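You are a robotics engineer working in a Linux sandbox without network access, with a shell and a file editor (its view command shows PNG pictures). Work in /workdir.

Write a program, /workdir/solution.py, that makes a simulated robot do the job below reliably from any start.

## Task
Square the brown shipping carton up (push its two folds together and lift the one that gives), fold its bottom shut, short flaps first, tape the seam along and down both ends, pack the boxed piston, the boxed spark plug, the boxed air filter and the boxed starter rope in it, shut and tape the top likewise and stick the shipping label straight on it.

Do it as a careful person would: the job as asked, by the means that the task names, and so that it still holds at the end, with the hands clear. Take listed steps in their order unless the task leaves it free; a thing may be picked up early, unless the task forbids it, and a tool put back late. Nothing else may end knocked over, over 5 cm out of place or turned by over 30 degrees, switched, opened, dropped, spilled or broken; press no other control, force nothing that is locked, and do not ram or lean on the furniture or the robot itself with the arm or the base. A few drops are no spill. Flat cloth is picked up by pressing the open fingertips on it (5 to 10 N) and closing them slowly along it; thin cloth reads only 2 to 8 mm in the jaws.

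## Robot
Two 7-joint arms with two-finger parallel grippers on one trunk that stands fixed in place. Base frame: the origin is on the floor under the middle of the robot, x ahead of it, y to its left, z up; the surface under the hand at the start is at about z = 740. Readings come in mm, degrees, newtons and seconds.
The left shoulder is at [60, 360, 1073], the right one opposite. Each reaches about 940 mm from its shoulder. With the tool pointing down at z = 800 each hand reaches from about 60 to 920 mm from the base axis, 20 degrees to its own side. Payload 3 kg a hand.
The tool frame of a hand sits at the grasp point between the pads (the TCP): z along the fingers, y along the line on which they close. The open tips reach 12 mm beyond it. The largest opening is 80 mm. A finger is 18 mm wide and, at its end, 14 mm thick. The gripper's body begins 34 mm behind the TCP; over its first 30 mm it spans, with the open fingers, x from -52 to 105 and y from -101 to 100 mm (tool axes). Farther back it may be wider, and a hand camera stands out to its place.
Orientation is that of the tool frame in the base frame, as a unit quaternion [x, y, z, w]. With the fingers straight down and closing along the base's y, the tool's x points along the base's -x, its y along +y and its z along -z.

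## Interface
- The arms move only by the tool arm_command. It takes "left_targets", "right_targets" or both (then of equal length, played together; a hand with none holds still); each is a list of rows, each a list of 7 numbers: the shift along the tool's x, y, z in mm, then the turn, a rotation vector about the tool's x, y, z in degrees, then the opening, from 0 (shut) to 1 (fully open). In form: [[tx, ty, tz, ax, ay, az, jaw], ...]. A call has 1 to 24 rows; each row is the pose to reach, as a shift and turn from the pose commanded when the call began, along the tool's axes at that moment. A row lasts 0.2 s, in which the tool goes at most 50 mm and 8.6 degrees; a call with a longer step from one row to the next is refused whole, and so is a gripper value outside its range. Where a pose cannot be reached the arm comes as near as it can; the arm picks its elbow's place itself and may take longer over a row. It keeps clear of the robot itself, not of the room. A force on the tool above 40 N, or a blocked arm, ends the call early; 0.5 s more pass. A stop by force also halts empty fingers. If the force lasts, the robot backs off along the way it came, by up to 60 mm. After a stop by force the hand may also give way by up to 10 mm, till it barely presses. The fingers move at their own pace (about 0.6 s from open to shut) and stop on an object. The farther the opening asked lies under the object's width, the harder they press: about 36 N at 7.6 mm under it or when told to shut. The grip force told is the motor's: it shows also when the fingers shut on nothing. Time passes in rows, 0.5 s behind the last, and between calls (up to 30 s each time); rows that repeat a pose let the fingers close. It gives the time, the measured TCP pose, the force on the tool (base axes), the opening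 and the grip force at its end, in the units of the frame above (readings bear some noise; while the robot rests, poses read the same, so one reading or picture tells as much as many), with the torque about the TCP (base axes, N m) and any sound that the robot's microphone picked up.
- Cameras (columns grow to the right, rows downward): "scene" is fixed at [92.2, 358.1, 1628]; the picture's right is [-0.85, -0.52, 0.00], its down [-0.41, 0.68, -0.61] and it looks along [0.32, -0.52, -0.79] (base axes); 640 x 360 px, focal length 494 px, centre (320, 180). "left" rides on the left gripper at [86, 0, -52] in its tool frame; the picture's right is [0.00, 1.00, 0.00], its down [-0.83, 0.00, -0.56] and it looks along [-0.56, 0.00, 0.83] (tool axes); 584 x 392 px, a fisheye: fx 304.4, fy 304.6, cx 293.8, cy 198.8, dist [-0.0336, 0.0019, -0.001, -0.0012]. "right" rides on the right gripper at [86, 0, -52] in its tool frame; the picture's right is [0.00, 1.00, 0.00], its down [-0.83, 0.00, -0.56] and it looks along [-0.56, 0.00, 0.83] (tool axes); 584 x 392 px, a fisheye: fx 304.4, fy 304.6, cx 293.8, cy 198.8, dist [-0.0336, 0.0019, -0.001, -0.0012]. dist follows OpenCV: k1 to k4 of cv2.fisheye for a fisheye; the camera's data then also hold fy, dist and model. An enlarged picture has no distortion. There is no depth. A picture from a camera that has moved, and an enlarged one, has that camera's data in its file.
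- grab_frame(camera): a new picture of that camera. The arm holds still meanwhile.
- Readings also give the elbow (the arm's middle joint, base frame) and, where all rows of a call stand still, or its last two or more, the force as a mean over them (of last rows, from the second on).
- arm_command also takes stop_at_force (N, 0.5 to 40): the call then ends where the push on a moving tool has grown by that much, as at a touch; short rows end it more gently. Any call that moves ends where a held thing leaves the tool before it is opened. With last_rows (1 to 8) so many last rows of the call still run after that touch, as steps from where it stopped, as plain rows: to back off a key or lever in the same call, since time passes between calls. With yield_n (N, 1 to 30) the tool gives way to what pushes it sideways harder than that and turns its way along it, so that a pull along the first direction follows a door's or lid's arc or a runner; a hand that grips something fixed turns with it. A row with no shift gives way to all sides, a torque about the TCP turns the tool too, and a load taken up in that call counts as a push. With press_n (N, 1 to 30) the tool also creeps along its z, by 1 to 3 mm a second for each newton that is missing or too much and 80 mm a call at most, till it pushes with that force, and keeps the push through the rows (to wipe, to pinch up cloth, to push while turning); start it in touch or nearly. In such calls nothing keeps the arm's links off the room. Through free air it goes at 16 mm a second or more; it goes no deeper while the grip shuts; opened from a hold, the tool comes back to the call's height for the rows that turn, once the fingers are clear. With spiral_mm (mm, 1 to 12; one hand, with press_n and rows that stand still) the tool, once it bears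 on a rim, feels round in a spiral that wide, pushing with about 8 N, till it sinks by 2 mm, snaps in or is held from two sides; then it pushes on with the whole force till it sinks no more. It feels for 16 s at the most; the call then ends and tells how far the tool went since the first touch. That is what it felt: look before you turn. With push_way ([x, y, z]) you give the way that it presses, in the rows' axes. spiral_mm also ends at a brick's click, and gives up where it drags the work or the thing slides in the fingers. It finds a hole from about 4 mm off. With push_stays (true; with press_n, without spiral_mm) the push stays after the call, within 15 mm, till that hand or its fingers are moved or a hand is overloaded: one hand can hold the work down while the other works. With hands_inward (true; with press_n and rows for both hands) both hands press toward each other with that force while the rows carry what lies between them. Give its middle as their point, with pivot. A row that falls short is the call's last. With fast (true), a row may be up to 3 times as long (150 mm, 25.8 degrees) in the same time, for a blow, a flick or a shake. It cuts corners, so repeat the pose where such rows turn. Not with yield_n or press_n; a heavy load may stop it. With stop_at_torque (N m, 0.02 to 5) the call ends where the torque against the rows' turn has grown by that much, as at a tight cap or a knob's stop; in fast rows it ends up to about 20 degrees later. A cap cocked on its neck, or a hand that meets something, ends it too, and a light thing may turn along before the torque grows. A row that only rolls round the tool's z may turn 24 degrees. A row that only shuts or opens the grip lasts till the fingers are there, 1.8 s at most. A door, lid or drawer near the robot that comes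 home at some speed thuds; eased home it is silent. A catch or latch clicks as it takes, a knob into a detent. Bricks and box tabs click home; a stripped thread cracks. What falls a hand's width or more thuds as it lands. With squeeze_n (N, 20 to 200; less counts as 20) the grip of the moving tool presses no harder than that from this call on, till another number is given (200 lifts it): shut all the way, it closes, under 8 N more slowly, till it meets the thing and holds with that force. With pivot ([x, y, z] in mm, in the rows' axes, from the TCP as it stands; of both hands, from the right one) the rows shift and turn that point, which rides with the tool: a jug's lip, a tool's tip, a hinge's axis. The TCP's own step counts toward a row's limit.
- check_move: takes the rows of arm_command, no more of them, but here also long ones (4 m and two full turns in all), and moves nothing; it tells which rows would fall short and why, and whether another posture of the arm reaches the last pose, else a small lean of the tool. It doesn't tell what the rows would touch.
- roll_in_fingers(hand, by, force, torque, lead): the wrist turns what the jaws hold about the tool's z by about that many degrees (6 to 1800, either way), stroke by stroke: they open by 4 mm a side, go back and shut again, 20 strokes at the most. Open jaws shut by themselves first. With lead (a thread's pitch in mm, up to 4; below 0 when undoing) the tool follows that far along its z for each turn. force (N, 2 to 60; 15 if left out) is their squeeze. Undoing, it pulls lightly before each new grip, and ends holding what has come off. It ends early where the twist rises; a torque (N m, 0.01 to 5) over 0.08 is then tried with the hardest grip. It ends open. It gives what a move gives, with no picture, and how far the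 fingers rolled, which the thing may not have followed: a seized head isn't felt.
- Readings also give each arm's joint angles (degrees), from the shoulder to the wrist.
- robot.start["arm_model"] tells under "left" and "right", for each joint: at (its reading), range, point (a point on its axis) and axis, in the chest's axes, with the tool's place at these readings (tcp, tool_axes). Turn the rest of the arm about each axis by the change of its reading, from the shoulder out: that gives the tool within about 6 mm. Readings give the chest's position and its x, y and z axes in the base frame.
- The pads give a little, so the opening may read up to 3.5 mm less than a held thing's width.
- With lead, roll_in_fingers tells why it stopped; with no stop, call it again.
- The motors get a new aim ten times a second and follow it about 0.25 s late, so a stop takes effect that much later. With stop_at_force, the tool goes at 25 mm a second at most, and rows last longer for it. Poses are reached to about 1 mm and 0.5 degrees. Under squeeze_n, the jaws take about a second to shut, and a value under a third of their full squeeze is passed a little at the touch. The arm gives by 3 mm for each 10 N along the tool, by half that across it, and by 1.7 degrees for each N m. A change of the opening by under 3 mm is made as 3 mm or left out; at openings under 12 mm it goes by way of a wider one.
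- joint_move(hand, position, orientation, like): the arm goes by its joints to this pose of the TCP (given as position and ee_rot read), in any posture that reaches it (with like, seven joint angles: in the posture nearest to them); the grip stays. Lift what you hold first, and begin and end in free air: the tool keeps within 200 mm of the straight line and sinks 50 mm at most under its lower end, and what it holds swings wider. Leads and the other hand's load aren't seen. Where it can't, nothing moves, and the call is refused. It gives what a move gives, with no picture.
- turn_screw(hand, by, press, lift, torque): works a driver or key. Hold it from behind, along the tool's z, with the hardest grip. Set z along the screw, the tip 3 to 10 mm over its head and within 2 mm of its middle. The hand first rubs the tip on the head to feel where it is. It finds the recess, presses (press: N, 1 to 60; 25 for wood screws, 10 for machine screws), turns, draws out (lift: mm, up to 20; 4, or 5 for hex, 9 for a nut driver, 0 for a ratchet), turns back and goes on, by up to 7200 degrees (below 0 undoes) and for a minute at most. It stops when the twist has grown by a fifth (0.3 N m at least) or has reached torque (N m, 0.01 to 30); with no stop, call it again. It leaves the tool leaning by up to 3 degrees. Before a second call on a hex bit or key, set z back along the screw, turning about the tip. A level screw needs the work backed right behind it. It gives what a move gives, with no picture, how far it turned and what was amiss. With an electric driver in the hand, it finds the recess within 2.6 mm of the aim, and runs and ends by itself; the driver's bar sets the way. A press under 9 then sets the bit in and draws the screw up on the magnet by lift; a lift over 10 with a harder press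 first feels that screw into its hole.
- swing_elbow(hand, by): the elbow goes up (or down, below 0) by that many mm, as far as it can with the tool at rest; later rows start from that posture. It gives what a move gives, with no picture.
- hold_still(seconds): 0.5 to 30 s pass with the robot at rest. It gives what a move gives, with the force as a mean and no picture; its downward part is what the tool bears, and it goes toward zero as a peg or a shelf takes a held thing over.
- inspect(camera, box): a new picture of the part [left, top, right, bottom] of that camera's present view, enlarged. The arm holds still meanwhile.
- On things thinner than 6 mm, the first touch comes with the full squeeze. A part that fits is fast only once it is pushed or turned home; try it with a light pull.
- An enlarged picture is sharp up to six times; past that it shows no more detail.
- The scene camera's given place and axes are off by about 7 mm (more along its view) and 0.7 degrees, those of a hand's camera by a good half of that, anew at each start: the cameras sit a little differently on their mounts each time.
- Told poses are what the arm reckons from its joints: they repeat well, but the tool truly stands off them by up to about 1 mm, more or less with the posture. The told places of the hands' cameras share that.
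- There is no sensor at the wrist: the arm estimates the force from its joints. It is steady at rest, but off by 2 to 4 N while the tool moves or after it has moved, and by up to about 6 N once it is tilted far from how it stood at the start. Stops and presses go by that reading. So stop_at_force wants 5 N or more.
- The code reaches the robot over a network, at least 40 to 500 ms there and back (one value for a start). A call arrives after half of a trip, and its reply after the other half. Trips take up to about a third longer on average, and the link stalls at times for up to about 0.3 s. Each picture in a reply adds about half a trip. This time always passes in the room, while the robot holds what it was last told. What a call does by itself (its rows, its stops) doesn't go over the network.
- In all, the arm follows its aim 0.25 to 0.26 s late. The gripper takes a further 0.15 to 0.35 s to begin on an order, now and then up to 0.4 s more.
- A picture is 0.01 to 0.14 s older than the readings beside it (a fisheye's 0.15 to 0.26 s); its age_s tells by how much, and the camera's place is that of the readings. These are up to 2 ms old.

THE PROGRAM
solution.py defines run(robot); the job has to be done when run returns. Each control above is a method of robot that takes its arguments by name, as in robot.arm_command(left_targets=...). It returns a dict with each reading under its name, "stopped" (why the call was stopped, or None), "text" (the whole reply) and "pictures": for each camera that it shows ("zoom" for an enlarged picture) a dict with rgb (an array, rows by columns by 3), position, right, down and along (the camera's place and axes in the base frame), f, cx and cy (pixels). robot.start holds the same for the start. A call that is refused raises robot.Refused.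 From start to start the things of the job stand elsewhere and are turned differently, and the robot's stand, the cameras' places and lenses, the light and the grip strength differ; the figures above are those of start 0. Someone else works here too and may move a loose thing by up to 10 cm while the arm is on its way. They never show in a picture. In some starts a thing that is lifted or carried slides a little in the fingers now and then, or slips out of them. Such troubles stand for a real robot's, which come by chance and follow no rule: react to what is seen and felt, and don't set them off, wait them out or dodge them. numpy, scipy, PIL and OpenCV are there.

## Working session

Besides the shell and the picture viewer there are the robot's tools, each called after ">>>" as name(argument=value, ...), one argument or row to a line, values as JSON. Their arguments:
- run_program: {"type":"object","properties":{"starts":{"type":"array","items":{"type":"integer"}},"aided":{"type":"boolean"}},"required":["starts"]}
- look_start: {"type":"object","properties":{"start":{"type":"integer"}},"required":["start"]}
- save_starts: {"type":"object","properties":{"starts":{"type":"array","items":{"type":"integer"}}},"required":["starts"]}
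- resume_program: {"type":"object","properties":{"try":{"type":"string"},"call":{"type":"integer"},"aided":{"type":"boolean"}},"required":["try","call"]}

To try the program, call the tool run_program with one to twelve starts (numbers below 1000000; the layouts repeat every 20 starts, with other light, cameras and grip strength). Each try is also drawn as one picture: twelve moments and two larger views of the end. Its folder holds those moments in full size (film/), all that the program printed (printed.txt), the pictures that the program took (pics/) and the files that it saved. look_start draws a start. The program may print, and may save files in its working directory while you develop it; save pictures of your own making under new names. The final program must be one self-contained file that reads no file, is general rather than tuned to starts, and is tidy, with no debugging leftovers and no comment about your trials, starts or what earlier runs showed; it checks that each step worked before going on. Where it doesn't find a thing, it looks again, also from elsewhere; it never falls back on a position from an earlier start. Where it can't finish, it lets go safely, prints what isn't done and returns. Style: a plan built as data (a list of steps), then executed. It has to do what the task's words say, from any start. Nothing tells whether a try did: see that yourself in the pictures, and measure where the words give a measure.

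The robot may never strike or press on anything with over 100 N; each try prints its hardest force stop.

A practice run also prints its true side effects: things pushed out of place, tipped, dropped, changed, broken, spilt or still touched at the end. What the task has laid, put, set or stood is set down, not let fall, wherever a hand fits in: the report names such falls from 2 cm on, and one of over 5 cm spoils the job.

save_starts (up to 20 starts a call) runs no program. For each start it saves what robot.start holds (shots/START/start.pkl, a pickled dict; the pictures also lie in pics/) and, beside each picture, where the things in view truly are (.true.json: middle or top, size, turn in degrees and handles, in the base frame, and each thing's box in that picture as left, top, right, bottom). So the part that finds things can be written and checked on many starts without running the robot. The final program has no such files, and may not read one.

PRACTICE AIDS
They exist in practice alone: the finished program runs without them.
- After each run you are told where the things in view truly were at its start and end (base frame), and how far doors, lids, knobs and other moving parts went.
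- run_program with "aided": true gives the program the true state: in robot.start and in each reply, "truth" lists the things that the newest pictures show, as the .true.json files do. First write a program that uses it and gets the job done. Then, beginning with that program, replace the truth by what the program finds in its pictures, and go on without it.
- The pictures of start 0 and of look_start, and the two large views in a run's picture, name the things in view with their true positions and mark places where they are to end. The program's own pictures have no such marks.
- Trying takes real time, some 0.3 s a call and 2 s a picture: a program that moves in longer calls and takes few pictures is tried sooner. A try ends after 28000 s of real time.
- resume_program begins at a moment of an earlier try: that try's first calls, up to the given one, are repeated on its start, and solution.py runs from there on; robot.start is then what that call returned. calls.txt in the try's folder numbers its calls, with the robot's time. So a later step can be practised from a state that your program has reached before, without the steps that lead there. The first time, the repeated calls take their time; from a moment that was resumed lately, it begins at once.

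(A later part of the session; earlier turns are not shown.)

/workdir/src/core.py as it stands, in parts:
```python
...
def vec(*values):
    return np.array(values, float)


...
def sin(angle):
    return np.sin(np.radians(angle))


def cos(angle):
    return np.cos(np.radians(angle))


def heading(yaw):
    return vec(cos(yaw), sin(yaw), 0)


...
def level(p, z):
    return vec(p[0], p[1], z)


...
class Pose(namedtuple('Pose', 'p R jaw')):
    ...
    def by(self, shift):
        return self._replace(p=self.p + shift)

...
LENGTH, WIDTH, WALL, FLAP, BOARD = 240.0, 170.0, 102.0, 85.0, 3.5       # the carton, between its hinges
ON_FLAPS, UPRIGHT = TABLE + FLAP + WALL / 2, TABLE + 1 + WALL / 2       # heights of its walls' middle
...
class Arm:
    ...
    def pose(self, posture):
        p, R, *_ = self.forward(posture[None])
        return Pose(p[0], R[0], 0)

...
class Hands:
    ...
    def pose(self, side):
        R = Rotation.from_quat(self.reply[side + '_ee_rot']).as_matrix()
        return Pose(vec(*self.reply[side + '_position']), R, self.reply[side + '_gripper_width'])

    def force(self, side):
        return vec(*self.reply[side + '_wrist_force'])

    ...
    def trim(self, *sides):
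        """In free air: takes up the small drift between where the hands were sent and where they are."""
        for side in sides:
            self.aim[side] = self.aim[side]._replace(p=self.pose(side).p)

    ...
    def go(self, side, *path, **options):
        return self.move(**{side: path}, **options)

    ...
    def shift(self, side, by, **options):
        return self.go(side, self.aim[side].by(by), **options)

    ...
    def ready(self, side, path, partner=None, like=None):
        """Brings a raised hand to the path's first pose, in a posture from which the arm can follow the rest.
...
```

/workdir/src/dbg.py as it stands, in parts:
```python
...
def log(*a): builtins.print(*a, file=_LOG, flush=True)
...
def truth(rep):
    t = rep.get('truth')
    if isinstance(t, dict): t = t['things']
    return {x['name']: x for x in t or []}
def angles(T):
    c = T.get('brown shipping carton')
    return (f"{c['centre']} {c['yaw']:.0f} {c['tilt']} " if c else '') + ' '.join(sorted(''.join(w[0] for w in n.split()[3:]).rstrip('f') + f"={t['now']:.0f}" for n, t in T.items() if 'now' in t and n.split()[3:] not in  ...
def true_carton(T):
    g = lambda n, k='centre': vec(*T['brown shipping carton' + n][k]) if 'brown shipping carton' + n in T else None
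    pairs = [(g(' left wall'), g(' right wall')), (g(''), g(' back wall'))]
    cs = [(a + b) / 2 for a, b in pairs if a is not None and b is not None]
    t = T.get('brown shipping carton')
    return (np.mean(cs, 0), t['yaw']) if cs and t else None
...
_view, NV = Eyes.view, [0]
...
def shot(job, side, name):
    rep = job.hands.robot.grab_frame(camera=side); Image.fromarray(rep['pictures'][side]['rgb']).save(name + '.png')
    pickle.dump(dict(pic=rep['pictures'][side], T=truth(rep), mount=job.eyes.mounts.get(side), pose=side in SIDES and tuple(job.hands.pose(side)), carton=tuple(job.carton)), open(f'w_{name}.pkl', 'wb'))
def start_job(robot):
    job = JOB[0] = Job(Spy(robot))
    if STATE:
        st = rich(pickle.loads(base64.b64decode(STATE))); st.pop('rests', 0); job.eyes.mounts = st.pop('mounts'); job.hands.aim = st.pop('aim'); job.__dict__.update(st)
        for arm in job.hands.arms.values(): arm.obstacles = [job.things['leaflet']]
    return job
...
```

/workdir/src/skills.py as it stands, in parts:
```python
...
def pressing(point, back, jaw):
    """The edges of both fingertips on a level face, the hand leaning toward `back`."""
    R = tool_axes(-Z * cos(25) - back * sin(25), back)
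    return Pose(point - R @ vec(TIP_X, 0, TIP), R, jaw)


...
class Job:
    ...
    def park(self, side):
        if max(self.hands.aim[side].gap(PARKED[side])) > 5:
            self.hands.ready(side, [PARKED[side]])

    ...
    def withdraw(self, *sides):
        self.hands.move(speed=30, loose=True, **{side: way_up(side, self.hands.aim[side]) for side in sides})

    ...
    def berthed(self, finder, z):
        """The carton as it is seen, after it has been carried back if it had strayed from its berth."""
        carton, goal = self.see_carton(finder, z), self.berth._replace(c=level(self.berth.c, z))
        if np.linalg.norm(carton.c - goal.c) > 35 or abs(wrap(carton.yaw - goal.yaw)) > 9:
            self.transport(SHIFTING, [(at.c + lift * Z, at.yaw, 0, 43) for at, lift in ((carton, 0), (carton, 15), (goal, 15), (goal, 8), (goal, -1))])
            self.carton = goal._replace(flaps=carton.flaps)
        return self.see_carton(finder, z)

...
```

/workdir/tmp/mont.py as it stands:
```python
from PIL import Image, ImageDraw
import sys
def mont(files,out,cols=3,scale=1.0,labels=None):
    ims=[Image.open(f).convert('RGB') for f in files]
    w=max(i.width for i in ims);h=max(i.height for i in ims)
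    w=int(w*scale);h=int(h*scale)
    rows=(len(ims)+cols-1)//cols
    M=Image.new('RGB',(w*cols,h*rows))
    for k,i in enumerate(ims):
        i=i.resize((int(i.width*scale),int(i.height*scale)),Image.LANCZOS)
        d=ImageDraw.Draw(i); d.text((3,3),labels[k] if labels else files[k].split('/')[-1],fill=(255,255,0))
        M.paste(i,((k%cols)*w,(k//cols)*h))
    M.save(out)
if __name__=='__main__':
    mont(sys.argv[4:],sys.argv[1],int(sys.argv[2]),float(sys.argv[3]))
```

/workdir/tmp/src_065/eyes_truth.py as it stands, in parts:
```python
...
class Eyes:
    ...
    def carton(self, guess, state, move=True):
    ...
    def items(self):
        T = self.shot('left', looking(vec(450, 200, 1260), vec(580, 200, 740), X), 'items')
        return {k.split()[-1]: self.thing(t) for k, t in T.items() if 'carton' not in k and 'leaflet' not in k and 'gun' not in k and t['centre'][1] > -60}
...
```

```bash
cd /workdir && cat > tmp/x4.py <<'EOF'
def strad(carton, angle, lift, inset, least=7):
    apart = max(least, WIDTH / 2 + BOARD * cos(angle) - FLAP * sin(angle) - inset)
    point = carton.top + 75 * carton.along + (FLAP * cos(angle) + BOARD * (sin(angle) - 1) + lift) * Z
    return pressing(point, heading(carton.yaw - 148), min(80, 2 * apart / cos(32)))
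def rel(job, ref, tag):
    T = job.hands.robot.T; A = np.array([ref.along, ref.across])
    log('  ', tag, ' '.join(f"{''.join(w[0] for w in n.split()[3:]) or 'fw'}{(A @ (vec(*t['centre']) - ref.top)).round().astype(int).tolist()}" + (f"{t['now']:.0f}" if 'now' in t and 'flap' in n else '') for n, t in T.items() if 'carton' in n and 'centre' in t and 'leaf' not in n and 'top' not in n))
def trial(job, err, inset, stepwise=False):
    hands = job.hands; job.sight = (None, None)
    est = job.berthed(find_folded_carton, ON_FLAPS); c, yaw = true_carton(hands.robot.T)
    true = est._replace(c=level(c, est.c[2])); carton = true._replace(c=true.c + err * true.across)
    log(f'TRIAL err {err} inset {inset} est err {(est.c - true.c) @ true.across:.1f}', angles(hands.robot.T).split(']')[-1]); job.park('right')
    above, flat = strad(carton, 36, 18, inset), strad(carton, 90, 0, inset)
    hands.ready('left', [above.by(-200 * carton.across + 60 * Z), above, flat])
    hands.go('left', above, speed=30); hands.trim('left')
    path = [strad(carton, angle, -3 * sum(angle > rest for rest in carton.flaps[2:]), inset) for angle in (*np.arange(36, 63, 1.5), *range(63, 91, 3))]
    if stepwise:
        for i in range(0, len(path), 4):
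            hands.go('left', *path[i:i + 4], speed=4.5); shot(job, 'left', f'st{i:02d}'); hands.robot.T = truth(hands.robot.grab_frame(camera='scene')) | hands.robot.T
            rel(job, true, f'ROW {i} F{np.array([true.along, true.across, Z]) @ hands.force("left")} w{hands.pose("left").jaw}')
    else: hands.go('left', *path, speed=4.5)
    d = hands.pose('left').p[2] - flat.p[2]; F = hands.force('left')[2]
    if d < 10: hands.go('left', flat.by(-14 * Z), speed=2)
    shot(job, 'left', f'end{NV[0]}'); hands.robot.T = truth(hands.robot.grab_frame(camera='scene')) | hands.robot.T
    rel(job, true, f'RESULT d {d:.1f} F {F:.0f}')
    hands.shift('left', 80 * Z, speed=8); job.withdraw('left')
def run(robot):
    job = start_job(robot)
    try:
        for a in TRIALS: trial(job, *a)
    except Exception: log(traceback.format_exc()[-900:])
TRIALS = [(-3.2, 4, True), (0, 4), (4, 4), (-4, 4), (-4, 1), (4, 1), (0, 1), (-7, 1), (7, 1)]
EOF
src/mk 089_start618 7 -x tmp/x4.py
```

```text
resume 089_start618 132
ok 1860 lines
```

>>> resume_program(
  try="089_start618",
  call=132,
  aided=true,
)

```text
start 618: the program ran to its end; ended at 395 s after 51 calls; force stops 0; side effects: none; picture: runs/090_start618/film.png
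truly, at the start (base frame, mm): brown shipping carton middle [547.0, -132.0, 742.0], turned -78.0 degrees; boxed piston middle [510.0, 48.0, 768.0], turned 49.0 degrees; brown shipping carton inside top [504.0, -141.0, 828.0], turned -78.0 degrees; boxed spark plug middle [432.0, 210.0, 753.0], turned 66.0 degrees; boxed air filter middle [686.0, 247.0, 757.0], turned 5.0 degrees; boxed starter rope middle [636.0, 109.0, 755.0], turned -129.0 degrees; shipping label middle [752.0, 130.0, 815.0], turned -95.0 degrees; brown shipping carton back wall middle [582.0, -298.0, 752.0], turned to 178.0 degrees (shut 90.0, open 0.0); brown shipping carton back bottom flap middle [491.0, -317.0, 752.0], turned to 0.0 degrees (shut 90.0, open 0.0); brown shipping carton left wall middle [540.0, -97.0, 749.0], turned to 2.0 degrees (shut 90.0, open 0.0); brown shipping carton back top flap middle [674.0, -278.0, 752.0], turned to 0.0 degrees (shut 90.0, open 0.0); brown shipping carton front bottom flap middle [455.0, -151.0, 742.0], turned to 0.0 degrees (shut 90.0, open 0.0); brown shipping carton left bottom flap middle [452.0, -116.0, 749.0], turned to 0.0 degrees (shut 90.0, open 0.0); brown shipping carton front top flap middle [639.0, -112.0, 742.0], turned to 0.0 degrees (shut 90.0, open 0.0); brown shipping carton left top flap middle [628.0, -79.0, 749.0], turned to 0.0 degrees (shut 90.0, open 0.0); red tape gun middle [594.0, -506.0, 769.0], turned 2.0 degrees
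truly, at the end (base frame, mm): brown shipping carton middle [450.0, -163.0, 876.0], turned -117.0 degrees; boxed piston middle [517.0, 67.0, 768.0], turned 72.0 degrees; brown shipping carton inside top [527.0, -202.0, 921.0], turned -117.0 degrees; boxed spark plug middle [432.0, 210.0, 753.0], turned 66.0 degrees; boxed air filter middle [686.0, 247.0, 757.0], turned 5.0 degrees; boxed starter rope middle [636.0, 109.0, 755.0], turned -129.0 degrees; shipping label middle [752.0, 130.0, 815.0], turned -95.0 degrees; brown shipping carton front bottom flap middle [480.0, -178.0, 954.0], turned to 52.3 degrees (shut 90.0, open 0.0); brown shipping carton back bottom flap middle [572.0, -232.0, 954.0], turned to 51.2 degrees (shut 90.0, open 0.0); brown shipping carton left bottom flap middle [560.0, -134.0, 924.0], turned to 89.3 degrees (shut 90.0, open 0.0); brown shipping carton right bottom flap middle [491.0, -276.0, 924.0], turned to 89.4 degrees (shut 90.0, open 0.0); brown shipping carton back wall middle [602.0, -247.0, 876.0], turned to 92.3 degrees (shut 90.0, open 0.0); brown shipping carton left wall middle [581.0, -96.0, 876.0], turned to 87.7 degrees (shut 90.0, open 0.0); brown shipping carton front top flap middle [450.0, -163.0, 783.0], turned to 0.4 degrees (shut 90.0, open 0.0); brown shipping carton back top flap middle [600.0, -246.0, 783.0], turned to 2.2 degrees (shut 90.0, open 0.0)
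truly, parts that move: brown shipping carton back wall turns from 90 (shut) to 0 (open) degrees: 178 at the start, 45 to 178 on the way, 92.3 at the end; brown shipping carton back bottom flap turns from 90 (shut) to 0 (open) degrees: 0 at the start, -1.5 to 90.3 on the way, 51.2 at the end; brown shipping carton left wall turns from 90 (shut) to 0 (open) degrees: 2 at the start, 2 to 135 on the way, 87.7 at the end; brown shipping carton back top flap turns from 90 (shut) to 0 (open) degrees: 0 at the start, -2.9 to 6.2 on the way, 2.2 at the end; brown shipping carton front bottom flap turns from 90 (shut) to 0 (open) degrees: 0 at the start, -1.5 to 90.3 on the way, 52.3 at the end; brown shipping carton left bottom flap turns from 90 (shut) to 0 (open) degrees: 0 at the start, 0 to 157.3 on the way, 89.3 at the end; brown shipping carton front top flap turns from 90 (shut) to 0 (open) degrees: 0 at the start, -2.7 to 4.6 on the way, 0.4 at the end; brown shipping carton left top flap turns from 90 (shut) to 0 (open) degrees: 0 at the start, 0 to 0 on the way, -0 at the end
```

```bash
cd /workdir && grep -v '^  \. \|jm ' runs/090*/log.txt | cut -c1-220
```

```text
   v01 carton .24,.95/.32,1.00 [ 500.  -186.4] 241.5 err [-4.   1.6] 0.5 skew -2 [ 80. 113.  47.  43.] |  -119 90 bb=44 fb=44 lb=89 lw=88 rb=89 1s
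TRIAL err -3.2 inset 4 est err -4.2  -119 90 bb=44 fb=44 lb=89 lw=88 rb=89
   ROW 0 F[0.5 1.  0.8] w66.9 fw[-3, -87] rbf[79, 1]89 bbf[3, 57]44 fbf[-2, -57]44 bw[3, 87] lbf[-78, -1]89 lw[-122, 0]
   ROW 4 F[0.4 1.1 3.9] w50.7 fw[-2, -86] rbf[79, 1]89 bbf[3, 57]46 fbf[-3, -56]46 bw[4, 87] lbf[-78, -1]89 lw[-121, 0]
   ROW 8 F[ 0.3 -0.5  4.1] w36.9 fw[-2, -83] rbf[80, 5]89 fbf[-2, -49]53 bbf[4, 56]54 bw[5, 90] lbf[-77, 2]89 lw[-121, 4]
   ROW 12 F[-0.2 -0.8  5. ] w24.0 fw[-2, -81] rbf[80, 8]89 fbf[-2, -43]58 bbf[4, 57]57 lbf[-78, 4]89 lw[-121, 6]
   ROW 16 F[0.1 1.2 3.1] w16.2 fw[-2, -77] rbf[79, 12]89 fbf[-2, -38]65 bbf[3, 66]44 lbf[-78, 8]89 lw[-122, 8]
   ROW 20 F[0.4 2.2 7.2] w16.2 fw[-1, -79] rbf[79, 10]89 fbf[-2, -38]75 bbf[3, 63]47 bw[3, 95] lbf[-78, 5]89 lw[-122, 7]
   ROW 24 F[-0.9  0.4 22.8] w15.9 fw[-2, -78] rbf[79, 11]89 fbf[-2, -35]81 bbf[3, 61]52 bw[3, 96] lbf[-79, 6]90 lw[-122, 8]
   RESULT d 9.4 F 23 fw[-2, -71] rbf[80, 17]90 fbf[-3, -28]90 bbf[4, 65]62 bw[4, 102] lbf[-78, 14]90 lw[-121, 16]
   v02 carton .23,.95/.30,1.00 [ 517.8 -198.1] 243.0 err [-3.2  1.4] 0.0 skew -2 [ 81. 103.  51.  44.] |  -117 90 bb=44 fb=49 lb=89 lw=88 rb=89 1s
TRIAL err 0 inset 4 est err -3.5  -117 90 bb=44 fb=49 lb=89 lw=88 rb=89
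   RESULT d -2.2 F 8 fw[-1, -78] rbf[81, 10]90 fbf[-1, -35]90 bbf[5, 52]90 lbf[-76, 7]90 lw[-119, 9]
   v03 carton .19,.95/.30,1.00 [ 523.1 -203.7] 243.1  skew -3 [ 80. 112.  54.  52.] |  -117 90 bb=51 fb=52 lb=89 lw=88 rb=89 1s
Traceback (most recent call last):
  File "solution.py", line 1858, in run
    for a in TRIALS: trial(job, *a)
                     ~~~~~^^^^^^^^^
  File "solution.py", line 1838, in trial
    est = job.berthed(find_folded_carton, ON_FLAPS); c, yaw = true_carton(hands.robot.T)
                                                     ^^^^^^
TypeError: cannot unpack non-iterable NoneType object
```

```bash
cd /workdir && python3 - <<'EOF'
s = open('tmp/x4.py').read()
s = s.replace("c, yaw = true_carton(hands.robot.T)", "T = hands.robot.T = truth(hands.robot.grab_frame(camera='scene')) | hands.robot.T; c, yaw = true_carton(T) or (vec(*T['brown shipping carton']['centre']) + 87 * est.across, 0)")
s = s.replace("TRIALS = [", "TRIALS = [(-3.2, 1), (-6, 1), (0, 1), (4, 1), (7, 1), (-6, -2), (0, -2), (6, -2), (4, 4), (7, 4)]\n#")
open('tmp/x4.py', 'w').write(s)
EOF
src/mk 089_start618 7 -x tmp/x4.py
```

```text
resume 089_start618 132
ok 1861 lines
```

>>> resume_program(
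  try="089_start618",
  call=132,
  aided=true,
)

```text
start 618: the program ran to its end; ended at 438 s after 55 calls; force stops 1, the hardest at 44 N; side effects: parcel back bottom is still touched; parcel front bottom is still touched; picture: runs/091_start618/film.png
truly, at the start (base frame, mm): brown shipping carton middle [547.0, -132.0, 742.0], turned -78.0 degrees; boxed piston middle [510.0, 48.0, 768.0], turned 49.0 degrees; brown shipping carton inside top [504.0, -141.0, 828.0], turned -78.0 degrees; boxed spark plug middle [432.0, 210.0, 753.0], turned 66.0 degrees; boxed air filter middle [686.0, 247.0, 757.0], turned 5.0 degrees; boxed starter rope middle [636.0, 109.0, 755.0], turned -129.0 degrees; shipping label middle [752.0, 130.0, 815.0], turned -95.0 degrees; brown shipping carton back wall middle [582.0, -298.0, 752.0], turned to 178.0 degrees (shut 90.0, open 0.0); brown shipping carton back bottom flap middle [491.0, -317.0, 752.0], turned to 0.0 degrees (shut 90.0, open 0.0); brown shipping carton left wall middle [540.0, -97.0, 749.0], turned to 2.0 degrees (shut 90.0, open 0.0); brown shipping carton back top flap middle [674.0, -278.0, 752.0], turned to 0.0 degrees (shut 90.0, open 0.0); brown shipping carton front bottom flap middle [455.0, -151.0, 742.0], turned to 0.0 degrees (shut 90.0, open 0.0); brown shipping carton left bottom flap middle [452.0, -116.0, 749.0], turned to 0.0 degrees (shut 90.0, open 0.0); brown shipping carton front top flap middle [639.0, -112.0, 742.0], turned to 0.0 degrees (shut 90.0, open 0.0); brown shipping carton left top flap middle [628.0, -79.0, 749.0], turned to 0.0 degrees (shut 90.0, open 0.0); red tape gun middle [594.0, -506.0, 769.0], turned 2.0 degrees
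truly, at the end (base frame, mm): brown shipping carton middle [462.0, -175.0, 876.0], turned -115.0 degrees; boxed piston middle [517.0, 67.0, 768.0], turned 72.0 degrees; brown shipping carton inside top [541.0, -211.0, 921.0], turned -115.0 degrees; boxed spark plug middle [432.0, 210.0, 753.0], turned 66.0 degrees; boxed air filter middle [686.0, 247.0, 757.0], turned 5.0 degrees; boxed starter rope middle [636.0, 109.0, 755.0], turned -129.0 degrees; shipping label middle [752.0, 130.0, 815.0], turned -95.0 degrees; brown shipping carton right bottom flap middle [508.0, -286.0, 924.0], turned to 89.2 degrees (shut 90.0, open 0.0); brown shipping carton back bottom flap middle [580.0, -237.0, 943.0], turned to 68.9 degrees (shut 90.0, open 0.0); brown shipping carton front bottom flap middle [494.0, -189.0, 953.0], turned to 52.8 degrees (shut 90.0, open 0.0); brown shipping carton right wall middle [488.0, -325.0, 876.0], turned to 87.7 degrees (shut 90.0, open 0.0); brown shipping carton back wall middle [617.0, -254.0, 876.0], turned to 92.3 degrees (shut 90.0, open 0.0); brown shipping carton left bottom flap middle [571.0, -142.0, 924.0], turned to 88.9 degrees (shut 90.0, open 0.0); brown shipping carton right top flap middle [488.0, -325.0, 787.0], turned to 0.0 degrees (shut 90.0, open 0.0); brown shipping carton left wall middle [591.0, -104.0, 876.0], turned to 87.7 degrees (shut 90.0, open 0.0); brown shipping carton front top flap middle [463.0, -175.0, 783.0], turned to 0.9 degrees (shut 90.0, open 0.0)
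truly, parts that move: brown shipping carton back wall turns from 90 (shut) to 0 (open) degrees: 178 at the start, 92 to 178 on the way, 92.3 at the end; brown shipping carton back bottom flap turns from 90 (shut) to 0 (open) degrees: 0 at the start, 0 to 90.3 on the way, 68.9 at the end; brown shipping carton left wall turns from 90 (shut) to 0 (open) degrees: 2 at the start, 2 to 88 on the way, 87.7 at the end; brown shipping carton back top flap turns from 90 (shut) to 0 (open) degrees: 0 at the start, 0 to 4.7 on the way, 1.8 at the end; brown shipping carton front bottom flap turns from 90 (shut) to 0 (open) degrees: 0 at the start, 0 to 90.3 on the way, 52.8 at the end; brown shipping carton left bottom flap turns from 90 (shut) to 0 (open) degrees: 0 at the start, 0 to 90.6 on the way, 88.9 at the end; brown shipping carton front top flap turns from 90 (shut) to 0 (open) degrees: 0 at the start, -0.1 to 3.4 on the way, 0.9 at the end; brown shipping carton left top flap turns from 90 (shut) to 0 (open) degrees: 0 at the start, 0 to 0 on the way, -0 at the end
```

```bash
cd /workdir; grep -v '^  \. \|jm \| carton \.' runs/091*/log.txt | cut -c1-220
```

```text
TRIAL err -3.2 inset 1 est err -4.1  -119 90 bb=44 fb=44 lb=89 lw=88 rb=89
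   RESULT d 9.2 F 23 fw[-2, -72] rbf[80, 17]90 fbf[-3, -29]90 bbf[3, 63]62 bw[3, 102] lbf[-78, 14]90 lw[-122, 15]
TRIAL err -6 inset 1 est err -3.1  -116 90 bb=44 fb=49 lb=89 lw=88 rb=89
   RESULT d 8.8 F 23 fw[0, -75] rbf[81, 14]90 fbf[0, -32]90 bbf[6, 61]62 bw[5, 99] lbf[-77, 11]90 lw[-119, 11]
TRIAL err 0 inset 1 est err -2.9  -115 90 bb=44 fb=52 lb=89 lw=88 rb=89
   RESULT d -1.6 F 8 fw[-2, -77] rbf[80, 12]90 fbf[-2, -34]90 bbf[4, 53]90 lbf[-77, 8]90 lw[-120, 10]
TRIAL err 4 inset 1 est err -3.3  -114 90 bb=51 fb=53 lb=89 lw=88 rb=89
   STOP #55 stopped in row 9 (left hand): the force on the tool passed its limit at 44 N (the readings are from after the stop); the commanded pose is now the measured one
Traceback (most recent call last):
  File "solution.py", line 1858, in run
    for a in TRIALS: trial(job, *a)
                     ~~~~~^^^^^^^^^
  File "solution.py", line 1849, in trial
    else: hands.go('left', *path, speed=4.5)
          ~~~~~~~~^^^^^^^^^^^^^^^^^^^^^^^^^^
  File "solution.py", line 357, in go
    return self.move(**{side: path}, **options)
           ~~~~~~~~~^^^^^^^^^^^^^^^^^^^^^^^^^^^
  File "solution.py", line 1755, in move
    try: return _move(self, *a, **k)
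                ~~~~~^^^^^^^^^^^^^^^
  File "solution.py", line 351, in move
    raise Trouble(why)
<run_path>.Trouble: stopped in row 9 (left hand): the force on the tool passed its limit at 44 N (the readings are from after the stop); the commanded pose is now the measured one
```

```bash
cd /workdir && ls runs/091*/ runs/090*/ | grep png | tr '\n' ' '; python3 tmp/mont.py tmp/a.png 2 1.0 runs/091*/end3.png runs/091*/end1.png runs/090*/st04.png runs/090*/st12.png; grep -n -A8 'def straddling' tmp/src_065/skills.py; grep -n -A14 'def hold_shut' tmp/src_065/skills.py; grep -n -A6 'def straddling' runs/076_start500/solution.py;  grep -n -A16 'def hold_shut' runs/076_start500/solution.py
```

```text
107:def straddling(carton, angle, lift=0, reach=74):
108-    """One finger on each long flap, near its edge, where the flaps stand at this angle."""
109-    apart = WIDTH / 2 - reach * sin(angle - 6) + BOARD * cos(angle)
110-    height = reach * cos(angle) + BOARD * (sin(angle) - 1) + lift
111-    point = carton.top + 75 * carton.along - 3 * cos(angle) * carton.across + height * Z
112-    return pressing(point, heading(carton.yaw - 148), min(80, 2 * apart / cos(32)))
113-
114-
115-def beside_seam(carton, lift):
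530:    def hold_shut(self, carton, route):
531-        """Brings the gun to the seam's first end and presses the long flaps down with the left hand."""
532-        hands, near = self.hands, -carton.across
533-        postures = hands.ready('right', route)
534-        hands.go('right', *route[1:3], speed=20)
535-        above, flat, aside = straddling(carton, 35, 25), straddling(carton, 90), beside_seam(carton, 0)
536-        hands.ready('left', [above.by(200 * near + 60 * Z), above, flat, flat, aside, aside], postures[[2, 2, 2, 4, 4, 5]])
537-        hands.go('left', above, speed=30)
538-        hands.trim('left')
539-        hands.go('left', *[straddling(carton, angle) for angle in (35, *range(42, 91, 6))], speed=4)
540-        hands.go('left', flat.by(-14 * Z), speed=2)
541-        require(-11 < hands.pose('left').p[2] - flat.p[2] < 4, 'the long flaps are not held flat')
542-
543-    def bear(self, pose, normal, force, unloaded):
544-        """Eases the roller onto a face till it bears on it with this force; returns the shift that took."""
991:def straddling(carton, angle, lift=0, reach=74):
992-    """One finger on each long flap, near its edge, where the flaps stand at this angle."""
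993-    apart = WIDTH / 2 - reach * sin(angle - 6) + BOARD * cos(angle)
994-    height = reach * cos(angle) + BOARD * (sin(angle) - 1) + lift
995-    point = carton.top + 75 * carton.along - 3 * cos(angle) * carton.across + height * Z
996-    return pressing(point, heading(carton.yaw - 148), min(80, 2 * apart / cos(32)))
997-
1452:    def hold_shut(self, carton, route):
1453-        """Brings the gun to the seam's first end and presses the long flaps down with the left hand."""
1454-        hands, near = self.hands, -carton.across
1455-        postures = hands.ready('right', route)
1456-        hands.go('right', *route[1:3], speed=20)
1457-        above, flat, aside = straddling(carton, 35, 25), straddling(carton, 90), beside_seam(carton, 0)
1458-        hands.ready('left', [above.by(200 * near + 60 * Z), above, flat, flat, aside, aside], postures[[2, 2, 2, 4, 4, 5]])
1459-        hands.go('left', above, speed=30)
1460-        hands.trim('left')
1461-        hands.go('left', *[straddling(carton, angle) for angle in (35, *range(42, 91, 6))], speed=4)
1462-        hands.go('left', flat.by(-14 * Z), speed=2)
1463-        require(-11 < hands.pose('left').p[2] - flat.p[2] < 4, 'the long flaps are not held flat')
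1464-
1465-    def bear(self, pose, normal, force, unloaded):
1466-        """Eases the roller onto a face till it bears on it with this force; returns the shift that took."""
1467-        hands, arm = self.hands, pose.R @ GUN_GRIP.T @ ROLLER / 1000
1468-        compliance, weights = .25 + 18 * np.sum(np.cross(arm, normal) ** 2), vec(1, 18)[:, None]
```

View /workdir/tmp/a.png

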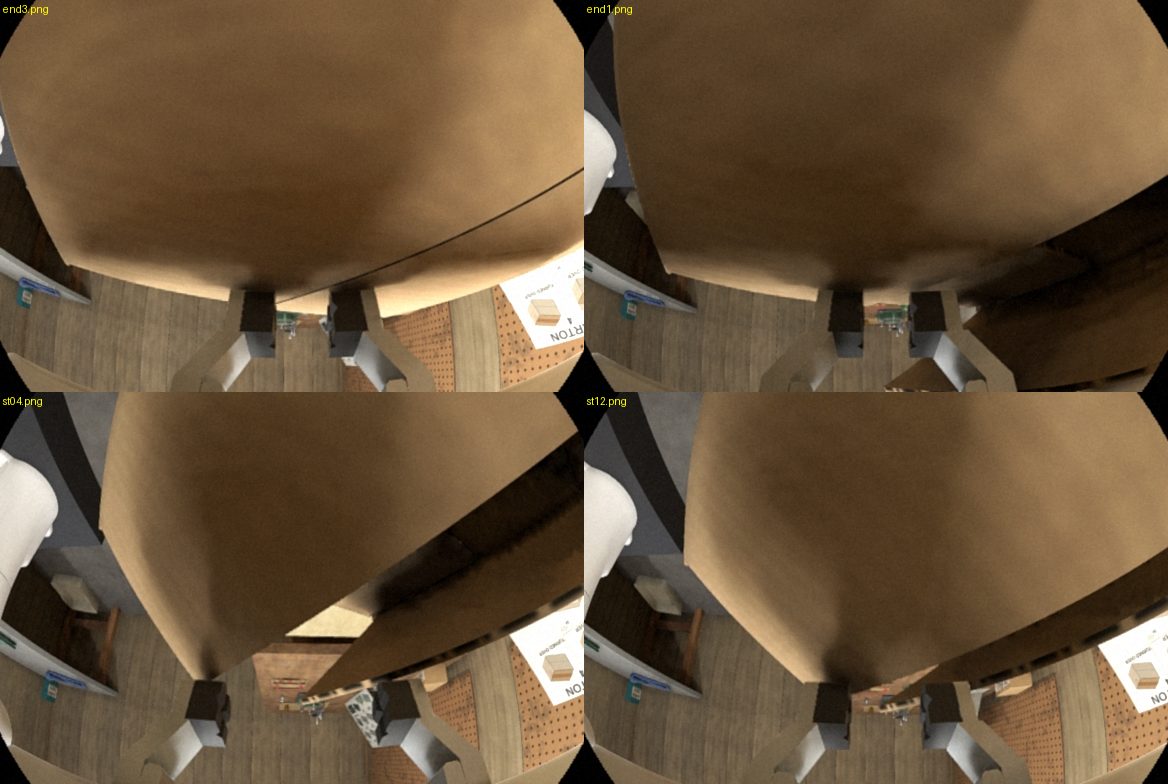

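```bash
cd /workdir && python3 tmp/sag.py 076 068 | cut -c1-200 | head -40; cat tmp/sag.py | head -30; python3 tmp/sag.py 089 | cut -c1-200
```

```text
068_start403 20 cen -1.2 han -0.1 t90 roller -3 wall 2 | cen +0.2 han +0.2 t90 roller +0 wall 1 | cen -0.5 han -0.5 t90 roller -0 wall 0 | cen -0.3 han -0.3 t90 roller -0 wall -1 | cen -1.5 han -0.1 t
068_start405 23 cen -2.0 han -0.2 t91 roller -5 wall -1 | cen -2.6 han -0.6 t92 roller -6 wall 2
068_start406 36 cen +0.4 han -0.1 t90 roller +1 wall 4 | cen +0.1 han +1.0 t90 roller -1 wall 2 | cen +0.8 han +1.2 t90 roller +0 wall 3
068_start413 29 cen -1.1 han -0.3 t90 roller -2 wall 1 | cen -1.2 han -0.3 t91 roller -3 wall -1
068_start418 42 cen -0.2 han -0.5 t90 roller +0 wall 3
068_start419 21 cen -0.8 han +0.4 t91 roller -3 wall -2 | cen -0.7 han +0.3 t91 roller -2 wall 0 | cen -0.8 han +0.2 t91 roller -2 wall 0 | cen -0.9 han +0.4 t91 roller -3 wall 0
076_start501 29 cen -1.4 han -0.3 t90 roller -3 wall 1 | cen -2.5 han -1.2 t91 roller -5 wall 0
076_start504 25 cen -1.4 han -1.0 t90 roller -2 wall 1 | cen -0.7 han +0.3 t90 roller -2 wall 0
076_start507 44 cen -0.7 han +0.2 t90 roller -2 wall 4 | cen -0.1 han +0.1 t90 roller -1 wall 2
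076_start508 29 cen +0.1 han -0.1 t90 roller +0 wall 0 | cen +0.9 han +0.5 t90 roller +2 wall 4
076_start509 32 cen -0.7 han +0.5 t90 roller -3 wall 0 | cen +0.4 han +0.9 t90 roller -0 wall 0
076_start510 22 cen -0.3 han +0.6 t91 roller -2 wall 3 | cen -0.8 han +0.3 t91 roller -3 wall 1
076_start511 28 cen -0.3 han -0.5 t90 roller +0 wall 1 | cen +0.3 han +0.2 t90 roller +1 wall 0
076_start514 39 cen -1.4 han -1.2 t90 roller -2 wall 3 | cen -0.8 han -0.3 t90 roller -2 wall 0
076_start515 22 cen -0.1 han +0.7 t91 roller -1 wall 0 | cen -0.1 han +1.4 t91 roller -2 wall 0 | cen +0.1 han +1.6 t91 roller -2 wall 0 | cen +0.6 han +1.3 t91 roller -0 wall 0
exec(open('/workdir/dev/vlib.py').read())
import re
for d in sorted(sum((glob.glob(f'runs/{a}*') for a in sys.argv[1:]), [])):
    L = open(d + '/log.txt').read(); g = re.search(r'w2[12].\d g(\d+)', L); out = []
    for f in sorted(glob.glob(d + '/w_hold*.pkl'), key=lambda f: int(re.findall(r'\d+', f)[-1])):
        D = pickle.load(open(f, 'rb')); c = Carton(*D['carton']); T = D['T']; gun = T.get('red tape gun')
        if not gun: continue
        cen, han = vec(*gun['centre']), vec(*gun['handles'][0]); p = Pose(*D['pose'])
        a, b = (cen - p.p) @ c.across, (han - p.p) @ c.across
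        wall = T.get('brown shipping carton left wall') or T.get('brown shipping carton right wall')
        w = wall and (vec(*wall['centre']) - c.top) @ c.across
        out.append(f"cen {a:+.1f} han {b:+.1f} t{gun['tilt']} roller {a + (a - b) * 140 / 89:+.0f} wall {w if w is None else round(w)}")
    if out: print(d[5:], g and g.group(1), ' | '.join(out))
089_start600 28 cen +1.1 han +0.6 t90 roller +2 wall 10 | cen -1.2 han -0.5 t91 roller -2 wall 12
089_start602 34 cen +0.4 han +1.1 t90 roller -1 wall 10 | cen +0.8 han +0.9 t90 roller +1 wall 3
089_start603 35 cen -0.1 han -0.6 t90 roller +1 wall 9 | cen -19.4 han -17.4 t91 roller -22 wall 4
089_start605 28 cen +0.0 han +0.7 t90 roller -1 wall 9 | cen -2.0 han -0.9 t90 roller -4 wall 3
089_start606 44 cen -0.9 han -0.7 t90 roller -1 wall 9 | cen -0.9 han -0.2 t90 roller -2 wall 2
089_start609 41 cen +0.8 han +1.1 t90 roller +0 wall 3 | cen +1.2 han +1.6 t90 roller +1 wall 2
089_start612 31 cen +0.1 han +0.5 t90 roller -1 wall 10 | cen -0.3 han +0.5 t90 roller -1 wall 4
089_start613 38 cen -1.3 han +0.2 t90 roller -4 wall 8
089_start616 29 cen +0.4 han +0.8 t90 roller -0 wall 10 | cen +0.1 han +0.3 t90 roller -0 wall 1
089_start617 36 cen -0.1 han +0.1 t90 roller -0 wall 10 | cen -0.5 han +0.2 t90 roller -2 wall 2
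089_start618 39 cen +0.0 han +0.7 t90 roller -1 wall 20
089_start619 36 cen -0.7 han +0.1 t90 roller -2 wall 10 | cen -0.4 han -0.0 t90 roller -1 wall 4
```

```bash
cd /workdir && python3 - <<'EOF'
s = open('tmp/x4.py').read()
a, b = s.index('def strad'), s.index('def rel')
s = s[:a] + '''def strad(carton, angle, lift, reach):
    apart = WIDTH / 2 - reach * sin(angle - 6) + BOARD * cos(angle)
    height = reach * cos(angle) + BOARD * (sin(angle) - 1) + lift
    point = carton.top + 75 * carton.along + height * Z
    return pressing(point, heading(carton.yaw - 148), min(80, 2 * apart / cos(32)))
''' + s[b:]
s = s.replace("strad(carton, 36, 18, inset)", "strad(carton, 35, 25, inset)")
a, b = s.index('    path = '), s.index('    if stepwise')
s = s[:a] + "    path = [strad(carton, angle, 0, inset) for angle in (35, *range(42, 91, 6))]\n" + s[b:]
s = s.replace("else: hands.go('left', *path, speed=4.5)", "else:\n        try: hands.go('left', *path, speed=4)\n        except Trouble: pass")
s = s[:s.index('TRIALS = [(')] + "TRIALS = [(-4, 74), (4, 74), (-7, 74), (7, 74), (0, 74), (-4, 64), (4, 64), (-7, 64), (7, 64), (0, 64)]\n"
open('tmp/x4.py', 'w').write(s)
EOF
src/mk 089_start618 7 -x tmp/x4.py
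```

```text
resume 089_start618 132
ok 1863 lines
```

>>> resume_program(
  try="089_start618",
  call=132,
  aided=true,
)

```text
start 618: the program ran to its end; ended at 642 s after 157 calls; force stops 0; side effects: none; picture: runs/092_start618/film.png
truly, at the start (base frame, mm): brown shipping carton middle [547.0, -132.0, 742.0], turned -78.0 degrees; boxed piston middle [510.0, 48.0, 768.0], turned 49.0 degrees; brown shipping carton inside top [504.0, -141.0, 828.0], turned -78.0 degrees; boxed spark plug middle [432.0, 210.0, 753.0], turned 66.0 degrees; boxed air filter middle [686.0, 247.0, 757.0], turned 5.0 degrees; boxed starter rope middle [636.0, 109.0, 755.0], turned -129.0 degrees; shipping label middle [752.0, 130.0, 815.0], turned -95.0 degrees; brown shipping carton back wall middle [582.0, -298.0, 752.0], turned to 178.0 degrees (shut 90.0, open 0.0); brown shipping carton back bottom flap middle [491.0, -317.0, 752.0], turned to 0.0 degrees (shut 90.0, open 0.0); brown shipping carton left wall middle [540.0, -97.0, 749.0], turned to 2.0 degrees (shut 90.0, open 0.0); brown shipping carton back top flap middle [674.0, -278.0, 752.0], turned to 0.0 degrees (shut 90.0, open 0.0); brown shipping carton front bottom flap middle [455.0, -151.0, 742.0], turned to 0.0 degrees (shut 90.0, open 0.0); brown shipping carton left bottom flap middle [452.0, -116.0, 749.0], turned to 0.0 degrees (shut 90.0, open 0.0); brown shipping carton front top flap middle [639.0, -112.0, 742.0], turned to 0.0 degrees (shut 90.0, open 0.0); brown shipping carton left top flap middle [628.0, -79.0, 749.0], turned to 0.0 degrees (shut 90.0, open 0.0); red tape gun middle [594.0, -506.0, 769.0], turned 2.0 degrees
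truly, at the end (base frame, mm): brown shipping carton middle [448.0, -144.0, 876.0], turned -114.0 degrees; boxed piston middle [517.0, 67.0, 768.0], turned 72.0 degrees; brown shipping carton inside top [528.0, -179.0, 921.0], turned -114.0 degrees; boxed spark plug middle [432.0, 210.0, 753.0], turned 66.0 degrees; boxed air filter middle [686.0, 247.0, 757.0], turned 5.0 degrees; boxed starter rope middle [636.0, 109.0, 755.0], turned -129.0 degrees; shipping label middle [752.0, 130.0, 815.0], turned -95.0 degrees; brown shipping carton front bottom flap middle [480.0, -158.0, 953.0], turned to 53.4 degrees (shut 90.0, open 0.0); brown shipping carton left bottom flap middle [557.0, -109.0, 924.0], turned to 89.2 degrees (shut 90.0, open 0.0); brown shipping carton back bottom flap middle [573.0, -206.0, 953.0], turned to 53.4 degrees (shut 90.0, open 0.0); brown shipping carton right bottom flap middle [496.0, -255.0, 924.0], turned to 89.2 degrees (shut 90.0, open 0.0); brown shipping carton left wall middle [575.0, -71.0, 876.0], turned to 87.7 degrees (shut 90.0, open 0.0); brown shipping carton right wall middle [478.0, -294.0, 876.0], turned to 87.7 degrees (shut 90.0, open 0.0); brown shipping carton back wall middle [605.0, -220.0, 876.0], turned to 92.3 degrees (shut 90.0, open 0.0); brown shipping carton front top flap middle [449.0, -145.0, 783.0], turned to 1.4 degrees (shut 90.0, open 0.0); brown shipping carton left top flap middle [575.0, -71.0, 787.0], turned to -0.0 degrees (shut 90.0, open 0.0)
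truly, parts that move: brown shipping carton back wall turns from 90 (shut) to 0 (open) degrees: 178 at the start, 92 to 178 on the way, 92.3 at the end; brown shipping carton back bottom flap turns from 90 (shut) to 0 (open) degrees: 0 at the start, 0 to 90.3 on the way, 53.4 at the end; brown shipping carton left wall turns from 90 (shut) to 0 (open) degrees: 2 at the start, 2 to 88 on the way, 87.7 at the end; brown shipping carton back top flap turns from 90 (shut) to 0 (open) degrees: 0 at the start, 0 to 2 on the way, 1 at the end; brown shipping carton front bottom flap turns from 90 (shut) to 0 (open) degrees: 0 at the start, 0 to 90.3 on the way, 53.4 at the end; brown shipping carton left bottom flap turns from 90 (shut) to 0 (open) degrees: 0 at the start, 0 to 90 on the way, 89.2 at the end; brown shipping carton front top flap turns from 90 (shut) to 0 (open) degrees: 0 at the start, 0 to 1.7 on the way, 1.4 at the end; brown shipping carton left top flap turns from 90 (shut) to 0 (open) degrees: 0 at the start, 0 to 0 on the way, -0 at the end
```

```bash
cd /workdir; grep -v '^  \. \|jm \| carton \.' runs/092*/log.txt | cut -c1-220
```

```text
TRIAL err -4 inset 74 est err -3.9  -119 90 bb=44 fb=44 lb=89 lw=88 rb=89
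   RESULT d 3.7 F 7 fw[-5, -83] rbf[76, 6]90 bbf[1, 47]90 fbf[-5, -39]90 lbf[-81, 2]90 lw[-124, 3]
TRIAL err 4 inset 74 est err -3.3  -118 90 bb=51 fb=51 lb=89 lw=88 rb=89
   RESULT d 3.2 F 7 fw[-5, -83] rbf[76, 6]90 bbf[0, 47]90 fbf[-6, -39]90 lbf[-82, 1]90 lw[-125, 3]
TRIAL err -7 inset 74 est err -2.5  -117 90 bb=53 fb=53 lb=89 lw=88 rb=89
   RESULT d 2.5 F 5 fw[-5, -85] rbf[78, 4]90 bbf[2, 46]90 fbf[-5, -42]90 lbf[-80, 1]90 lw[-123, 2]
TRIAL err 7 inset 74 est err -2.4  -117 90 bb=53 fb=53 lb=89 lw=88 rb=89
   RESULT d 3.0 F 6 fw[-6, -81] rbf[74, 8]90 bbf[-2, 49]90 fbf[-7, -38]90 lbf[-83, 3]90 lw[-126, 3]
TRIAL err 0 inset 74 est err -2.7  -116 90 bb=53 fb=53 lb=89 lw=88 rb=89
   RESULT d 2.7 F 7 fw[-4, -85] rbf[77, 4]90 bbf[2, 45]90 fbf[-4, -42]90 lbf[-80, 0]90 lw[-123, 1]
TRIAL err -4 inset 64 est err -2.7  -115 90 bb=53 fb=53 lb=89 lw=88 rb=89
   RESULT d 4.7 F 7 fw[-3, -87] rbf[79, 1]90 bbf[3, 44]90 fbf[-3, -44]90 lbf[-79, -1]90 lw[-122, 1]
TRIAL err 4 inset 64 est err -2.8  -115 90 bb=53 fb=53 lb=89 lw=88 rb=89
   RESULT d 3.8 F 7 fw[-4, -86] rbf[78, 3]90 bbf[3, 45]90 fbf[-3, -42]90 lbf[-79, -1]90 lw[-122, 1]
TRIAL err -7 inset 64 est err -2.5  -115 90 bb=53 fb=53 lb=89 lw=88 rb=89
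   RESULT d 4.2 F 6 fw[-4, -85] rbf[78, 3]90 fbf[-4, -41]90 bbf[2, 46]90 lbf[-79, 0]90 lw[-122, 3]
TRIAL err 7 inset 64 est err -2.9  -115 90 bb=53 fb=53 lb=89 lw=88 rb=89
   RESULT d 4.1 F 7 fw[-4, -84] rbf[76, 5]90 bbf[1, 46]90 fbf[-5, -40]90 lbf[-80, 1]90 lw[-124, 2]
TRIAL err 0 inset 64 est err -2.2  -114 90 bb=53 fb=53 lb=89 lw=88 rb=89
   RESULT d 3.6 F 7 fw[-5, -85] rbf[77, 4]90 bbf[2, 46]90 fbf[-5, -41]90 lbf[-80, 0]90 lw[-123, 1]
```

```bash
cd /workdir && awk '/^== 1 /,/^== 2 /' runs/089_start606/log.txt | cut -c1-250 | sed 's/ F\[[^]]*\]//g; s/ T\[[^]]*\]//g; s/ d\[[^]]*\]//g' | head -40; grep -h 'would meet\|out of reach' runs/0[6-9]*/log.txt | sed 's/#[0-9]*//; s/row [0-9]*//g; s/short by.*//' | sort | uniq -c
```

```text
== 1 square the carton up [41s] #26 real 86
  . #27 ready+22 | qr [10,13,10,78,8,115,22]
   v09 tube .33,1.00/.25,.95/.20,.75 [ 561.2 -155.4] 349.6  skew -88 [] |  2s
  . #31 ready+22 | qr [0,2,16,107,0,71,-154]
  . #32 ready+22 | ql [20,2,31,108,-1,71,41]
   > #33 left hand out of reach, approached as far as the arm can: row 3 (row 3: the arm would meet the other arm; short by 26.0 mm and 0.0 degrees)
  . #33 approach+5 | l z1064 w36.0 | r z1038 w36.0 | ql [21,8,31,111,-5,62,44] | qr [0,10,16,110,-3,60,-151]
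   @ ['square_up', 'make_room', 'approach', 'both', 'move', 'move']
PRINT Trying to square the carton up: out of reach.
  . #34 back_off+4 | l z1073 w56.0 | r z1038 w36.0 | ql [21,4,31,114,-2,63,44]
  . #35 back_off+5 | l z1094 w56.0 | r z1038 w36.0 | ql [21,3,31,112,-2,66,43]
  . #36 withdraw+1 | r z1038 w36.0 | ql [21,2,31,108,-1,71,42]
  . #37 back_off+4 | r z1048 w56.0 | qr [0,10,16,110,-3,61,-152]
  . #38 back_off+5 | r z1068 w56.0 | qr [0,9,16,108,-3,64,-152]
  . #39 withdraw+1 | qr [0,2,16,108,0,71,-153]
  . #40 ready+22 | ql [6,-33,3,142,2,71,8]
  . #42 ready+22 | qr [-33,-28,8,138,4,70,-27]
  . #43 ready+22 | qr [-14,16,38,78,3,114,26]
   v10 tube .34,1.00/.24,.99/.20,.75 [ 561.1 -155.2] 349.5  skew -88 [] |  2s
   @ ['check_square', 'require']
PRINT Trying to square the carton up: the carton does not stay square.
  . #46 ready+22 | qr [-34,-28,9,138,5,70,-27]
  . #47 ready+22 | qr [-12,16,37,78,3,114,26]
   v11 tube .33,1.00/.24,.99/.20,.76 [ 561.4 -155. ] 349.7  skew -88 [] |  1s
  . #51 ready+22 | qr [-32,3,49,108,-2,70,-152]
  . #52 ready+22 | ql [20,2,31,107,-2,71,42]
  . #53 approach+5 | l z822 w36.5 | r z822 w36.0 | ql [30,39,22,105,-21,40,53] | qr [-16,46,36,99,-35,46,-133]
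  . #54 make_room+13 | l z793 w36.5 | r z792 w36.0 | ql [32,42,20,104,-22,38,54] | qr [-14,49,34,98,-37,44,-132]
  . #55 make_room+14 | l z768 w36.5 | r z768 w36.0 | ql [32,45,19,103,-23,36,55] | qr [-13,52,32,97,-38,42,-132]
  . #56 make_room+15 | l z764 w36.5 | r z764 w36.0 | ql [33,46,18,103,-23,35,55] | qr [-13,52,32,97,-38,42,-132]
  . #58 make_room+17 | l z764 w36.2 | r z765 w35.4 | ql [12,54,33,95,-39,43,-31] | qr [-14,30,17,134,-25,19,-62]
  . #59 make_room+18 | l z772 w36.5 | r z773 w36.0 | ql [11,52,33,95,-38,44,-31] | qr [-15,28,18,135,-24,20,-62]
  . #60 withdraw+1 | ql [-14,3,55,108,-2,71,-52] | qr [-23,-13,27,122,6,69,-85]
  . #61 ready+22 | ql [-32,-41,34,141,22,76,-11]
  . #62 ready+22 | qr [-15,17,39,78,1,115,26]
   MOVED boxed piston [421.  69. 768.] [433.0, 89.0, 768.0] -16.0 0
   v12 tube .31,1.00/.18,.98/.14,.75 [ 563.3 -171.2] 266.5  skew -88 [] |  2s
  . #65 ready+22 | qr [-26,-13,23,123,5,68,-93]
   jm left [ 52.   2. -22. 108.   1.  71. -64.]
  . #67 ready+22 | ql [52,2,-22,108,1,71,-64]
      1    >  left hand out of reach, approached as far as the arm can:  (: the arm can't take that pose from this posture; 
      5    >  left hand out of reach, approached as far as the arm can:  (: the arm would meet the other arm; 
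      3    >  right hand out of reach, approached as far as the arm can:  (: joint 3, 6 at its end (1 is at the shoulder); 
      2    >  right hand out of reach, approached as far as the arm can:  (: the arm is stretched; 
      2    >  right hand out of reach, approached as far as the arm can:  (: the arm would meet the other arm; 
      4    >  right hand out of reach, approached as far as the arm can:  (: the arm would meet the robot's body; 
      4 PRINT A hand is hindered: out of reach.
      1 PRINT The left hand is hindered: out of reach.
      4 PRINT The right hand is hindered: out of reach.
      4 PRINT Trying to have the tape gun back in its place: out of reach.
      2 PRINT Trying to square the carton up: out of reach.
      2 PRINT Trying to tape the bottom: out of reach.
```

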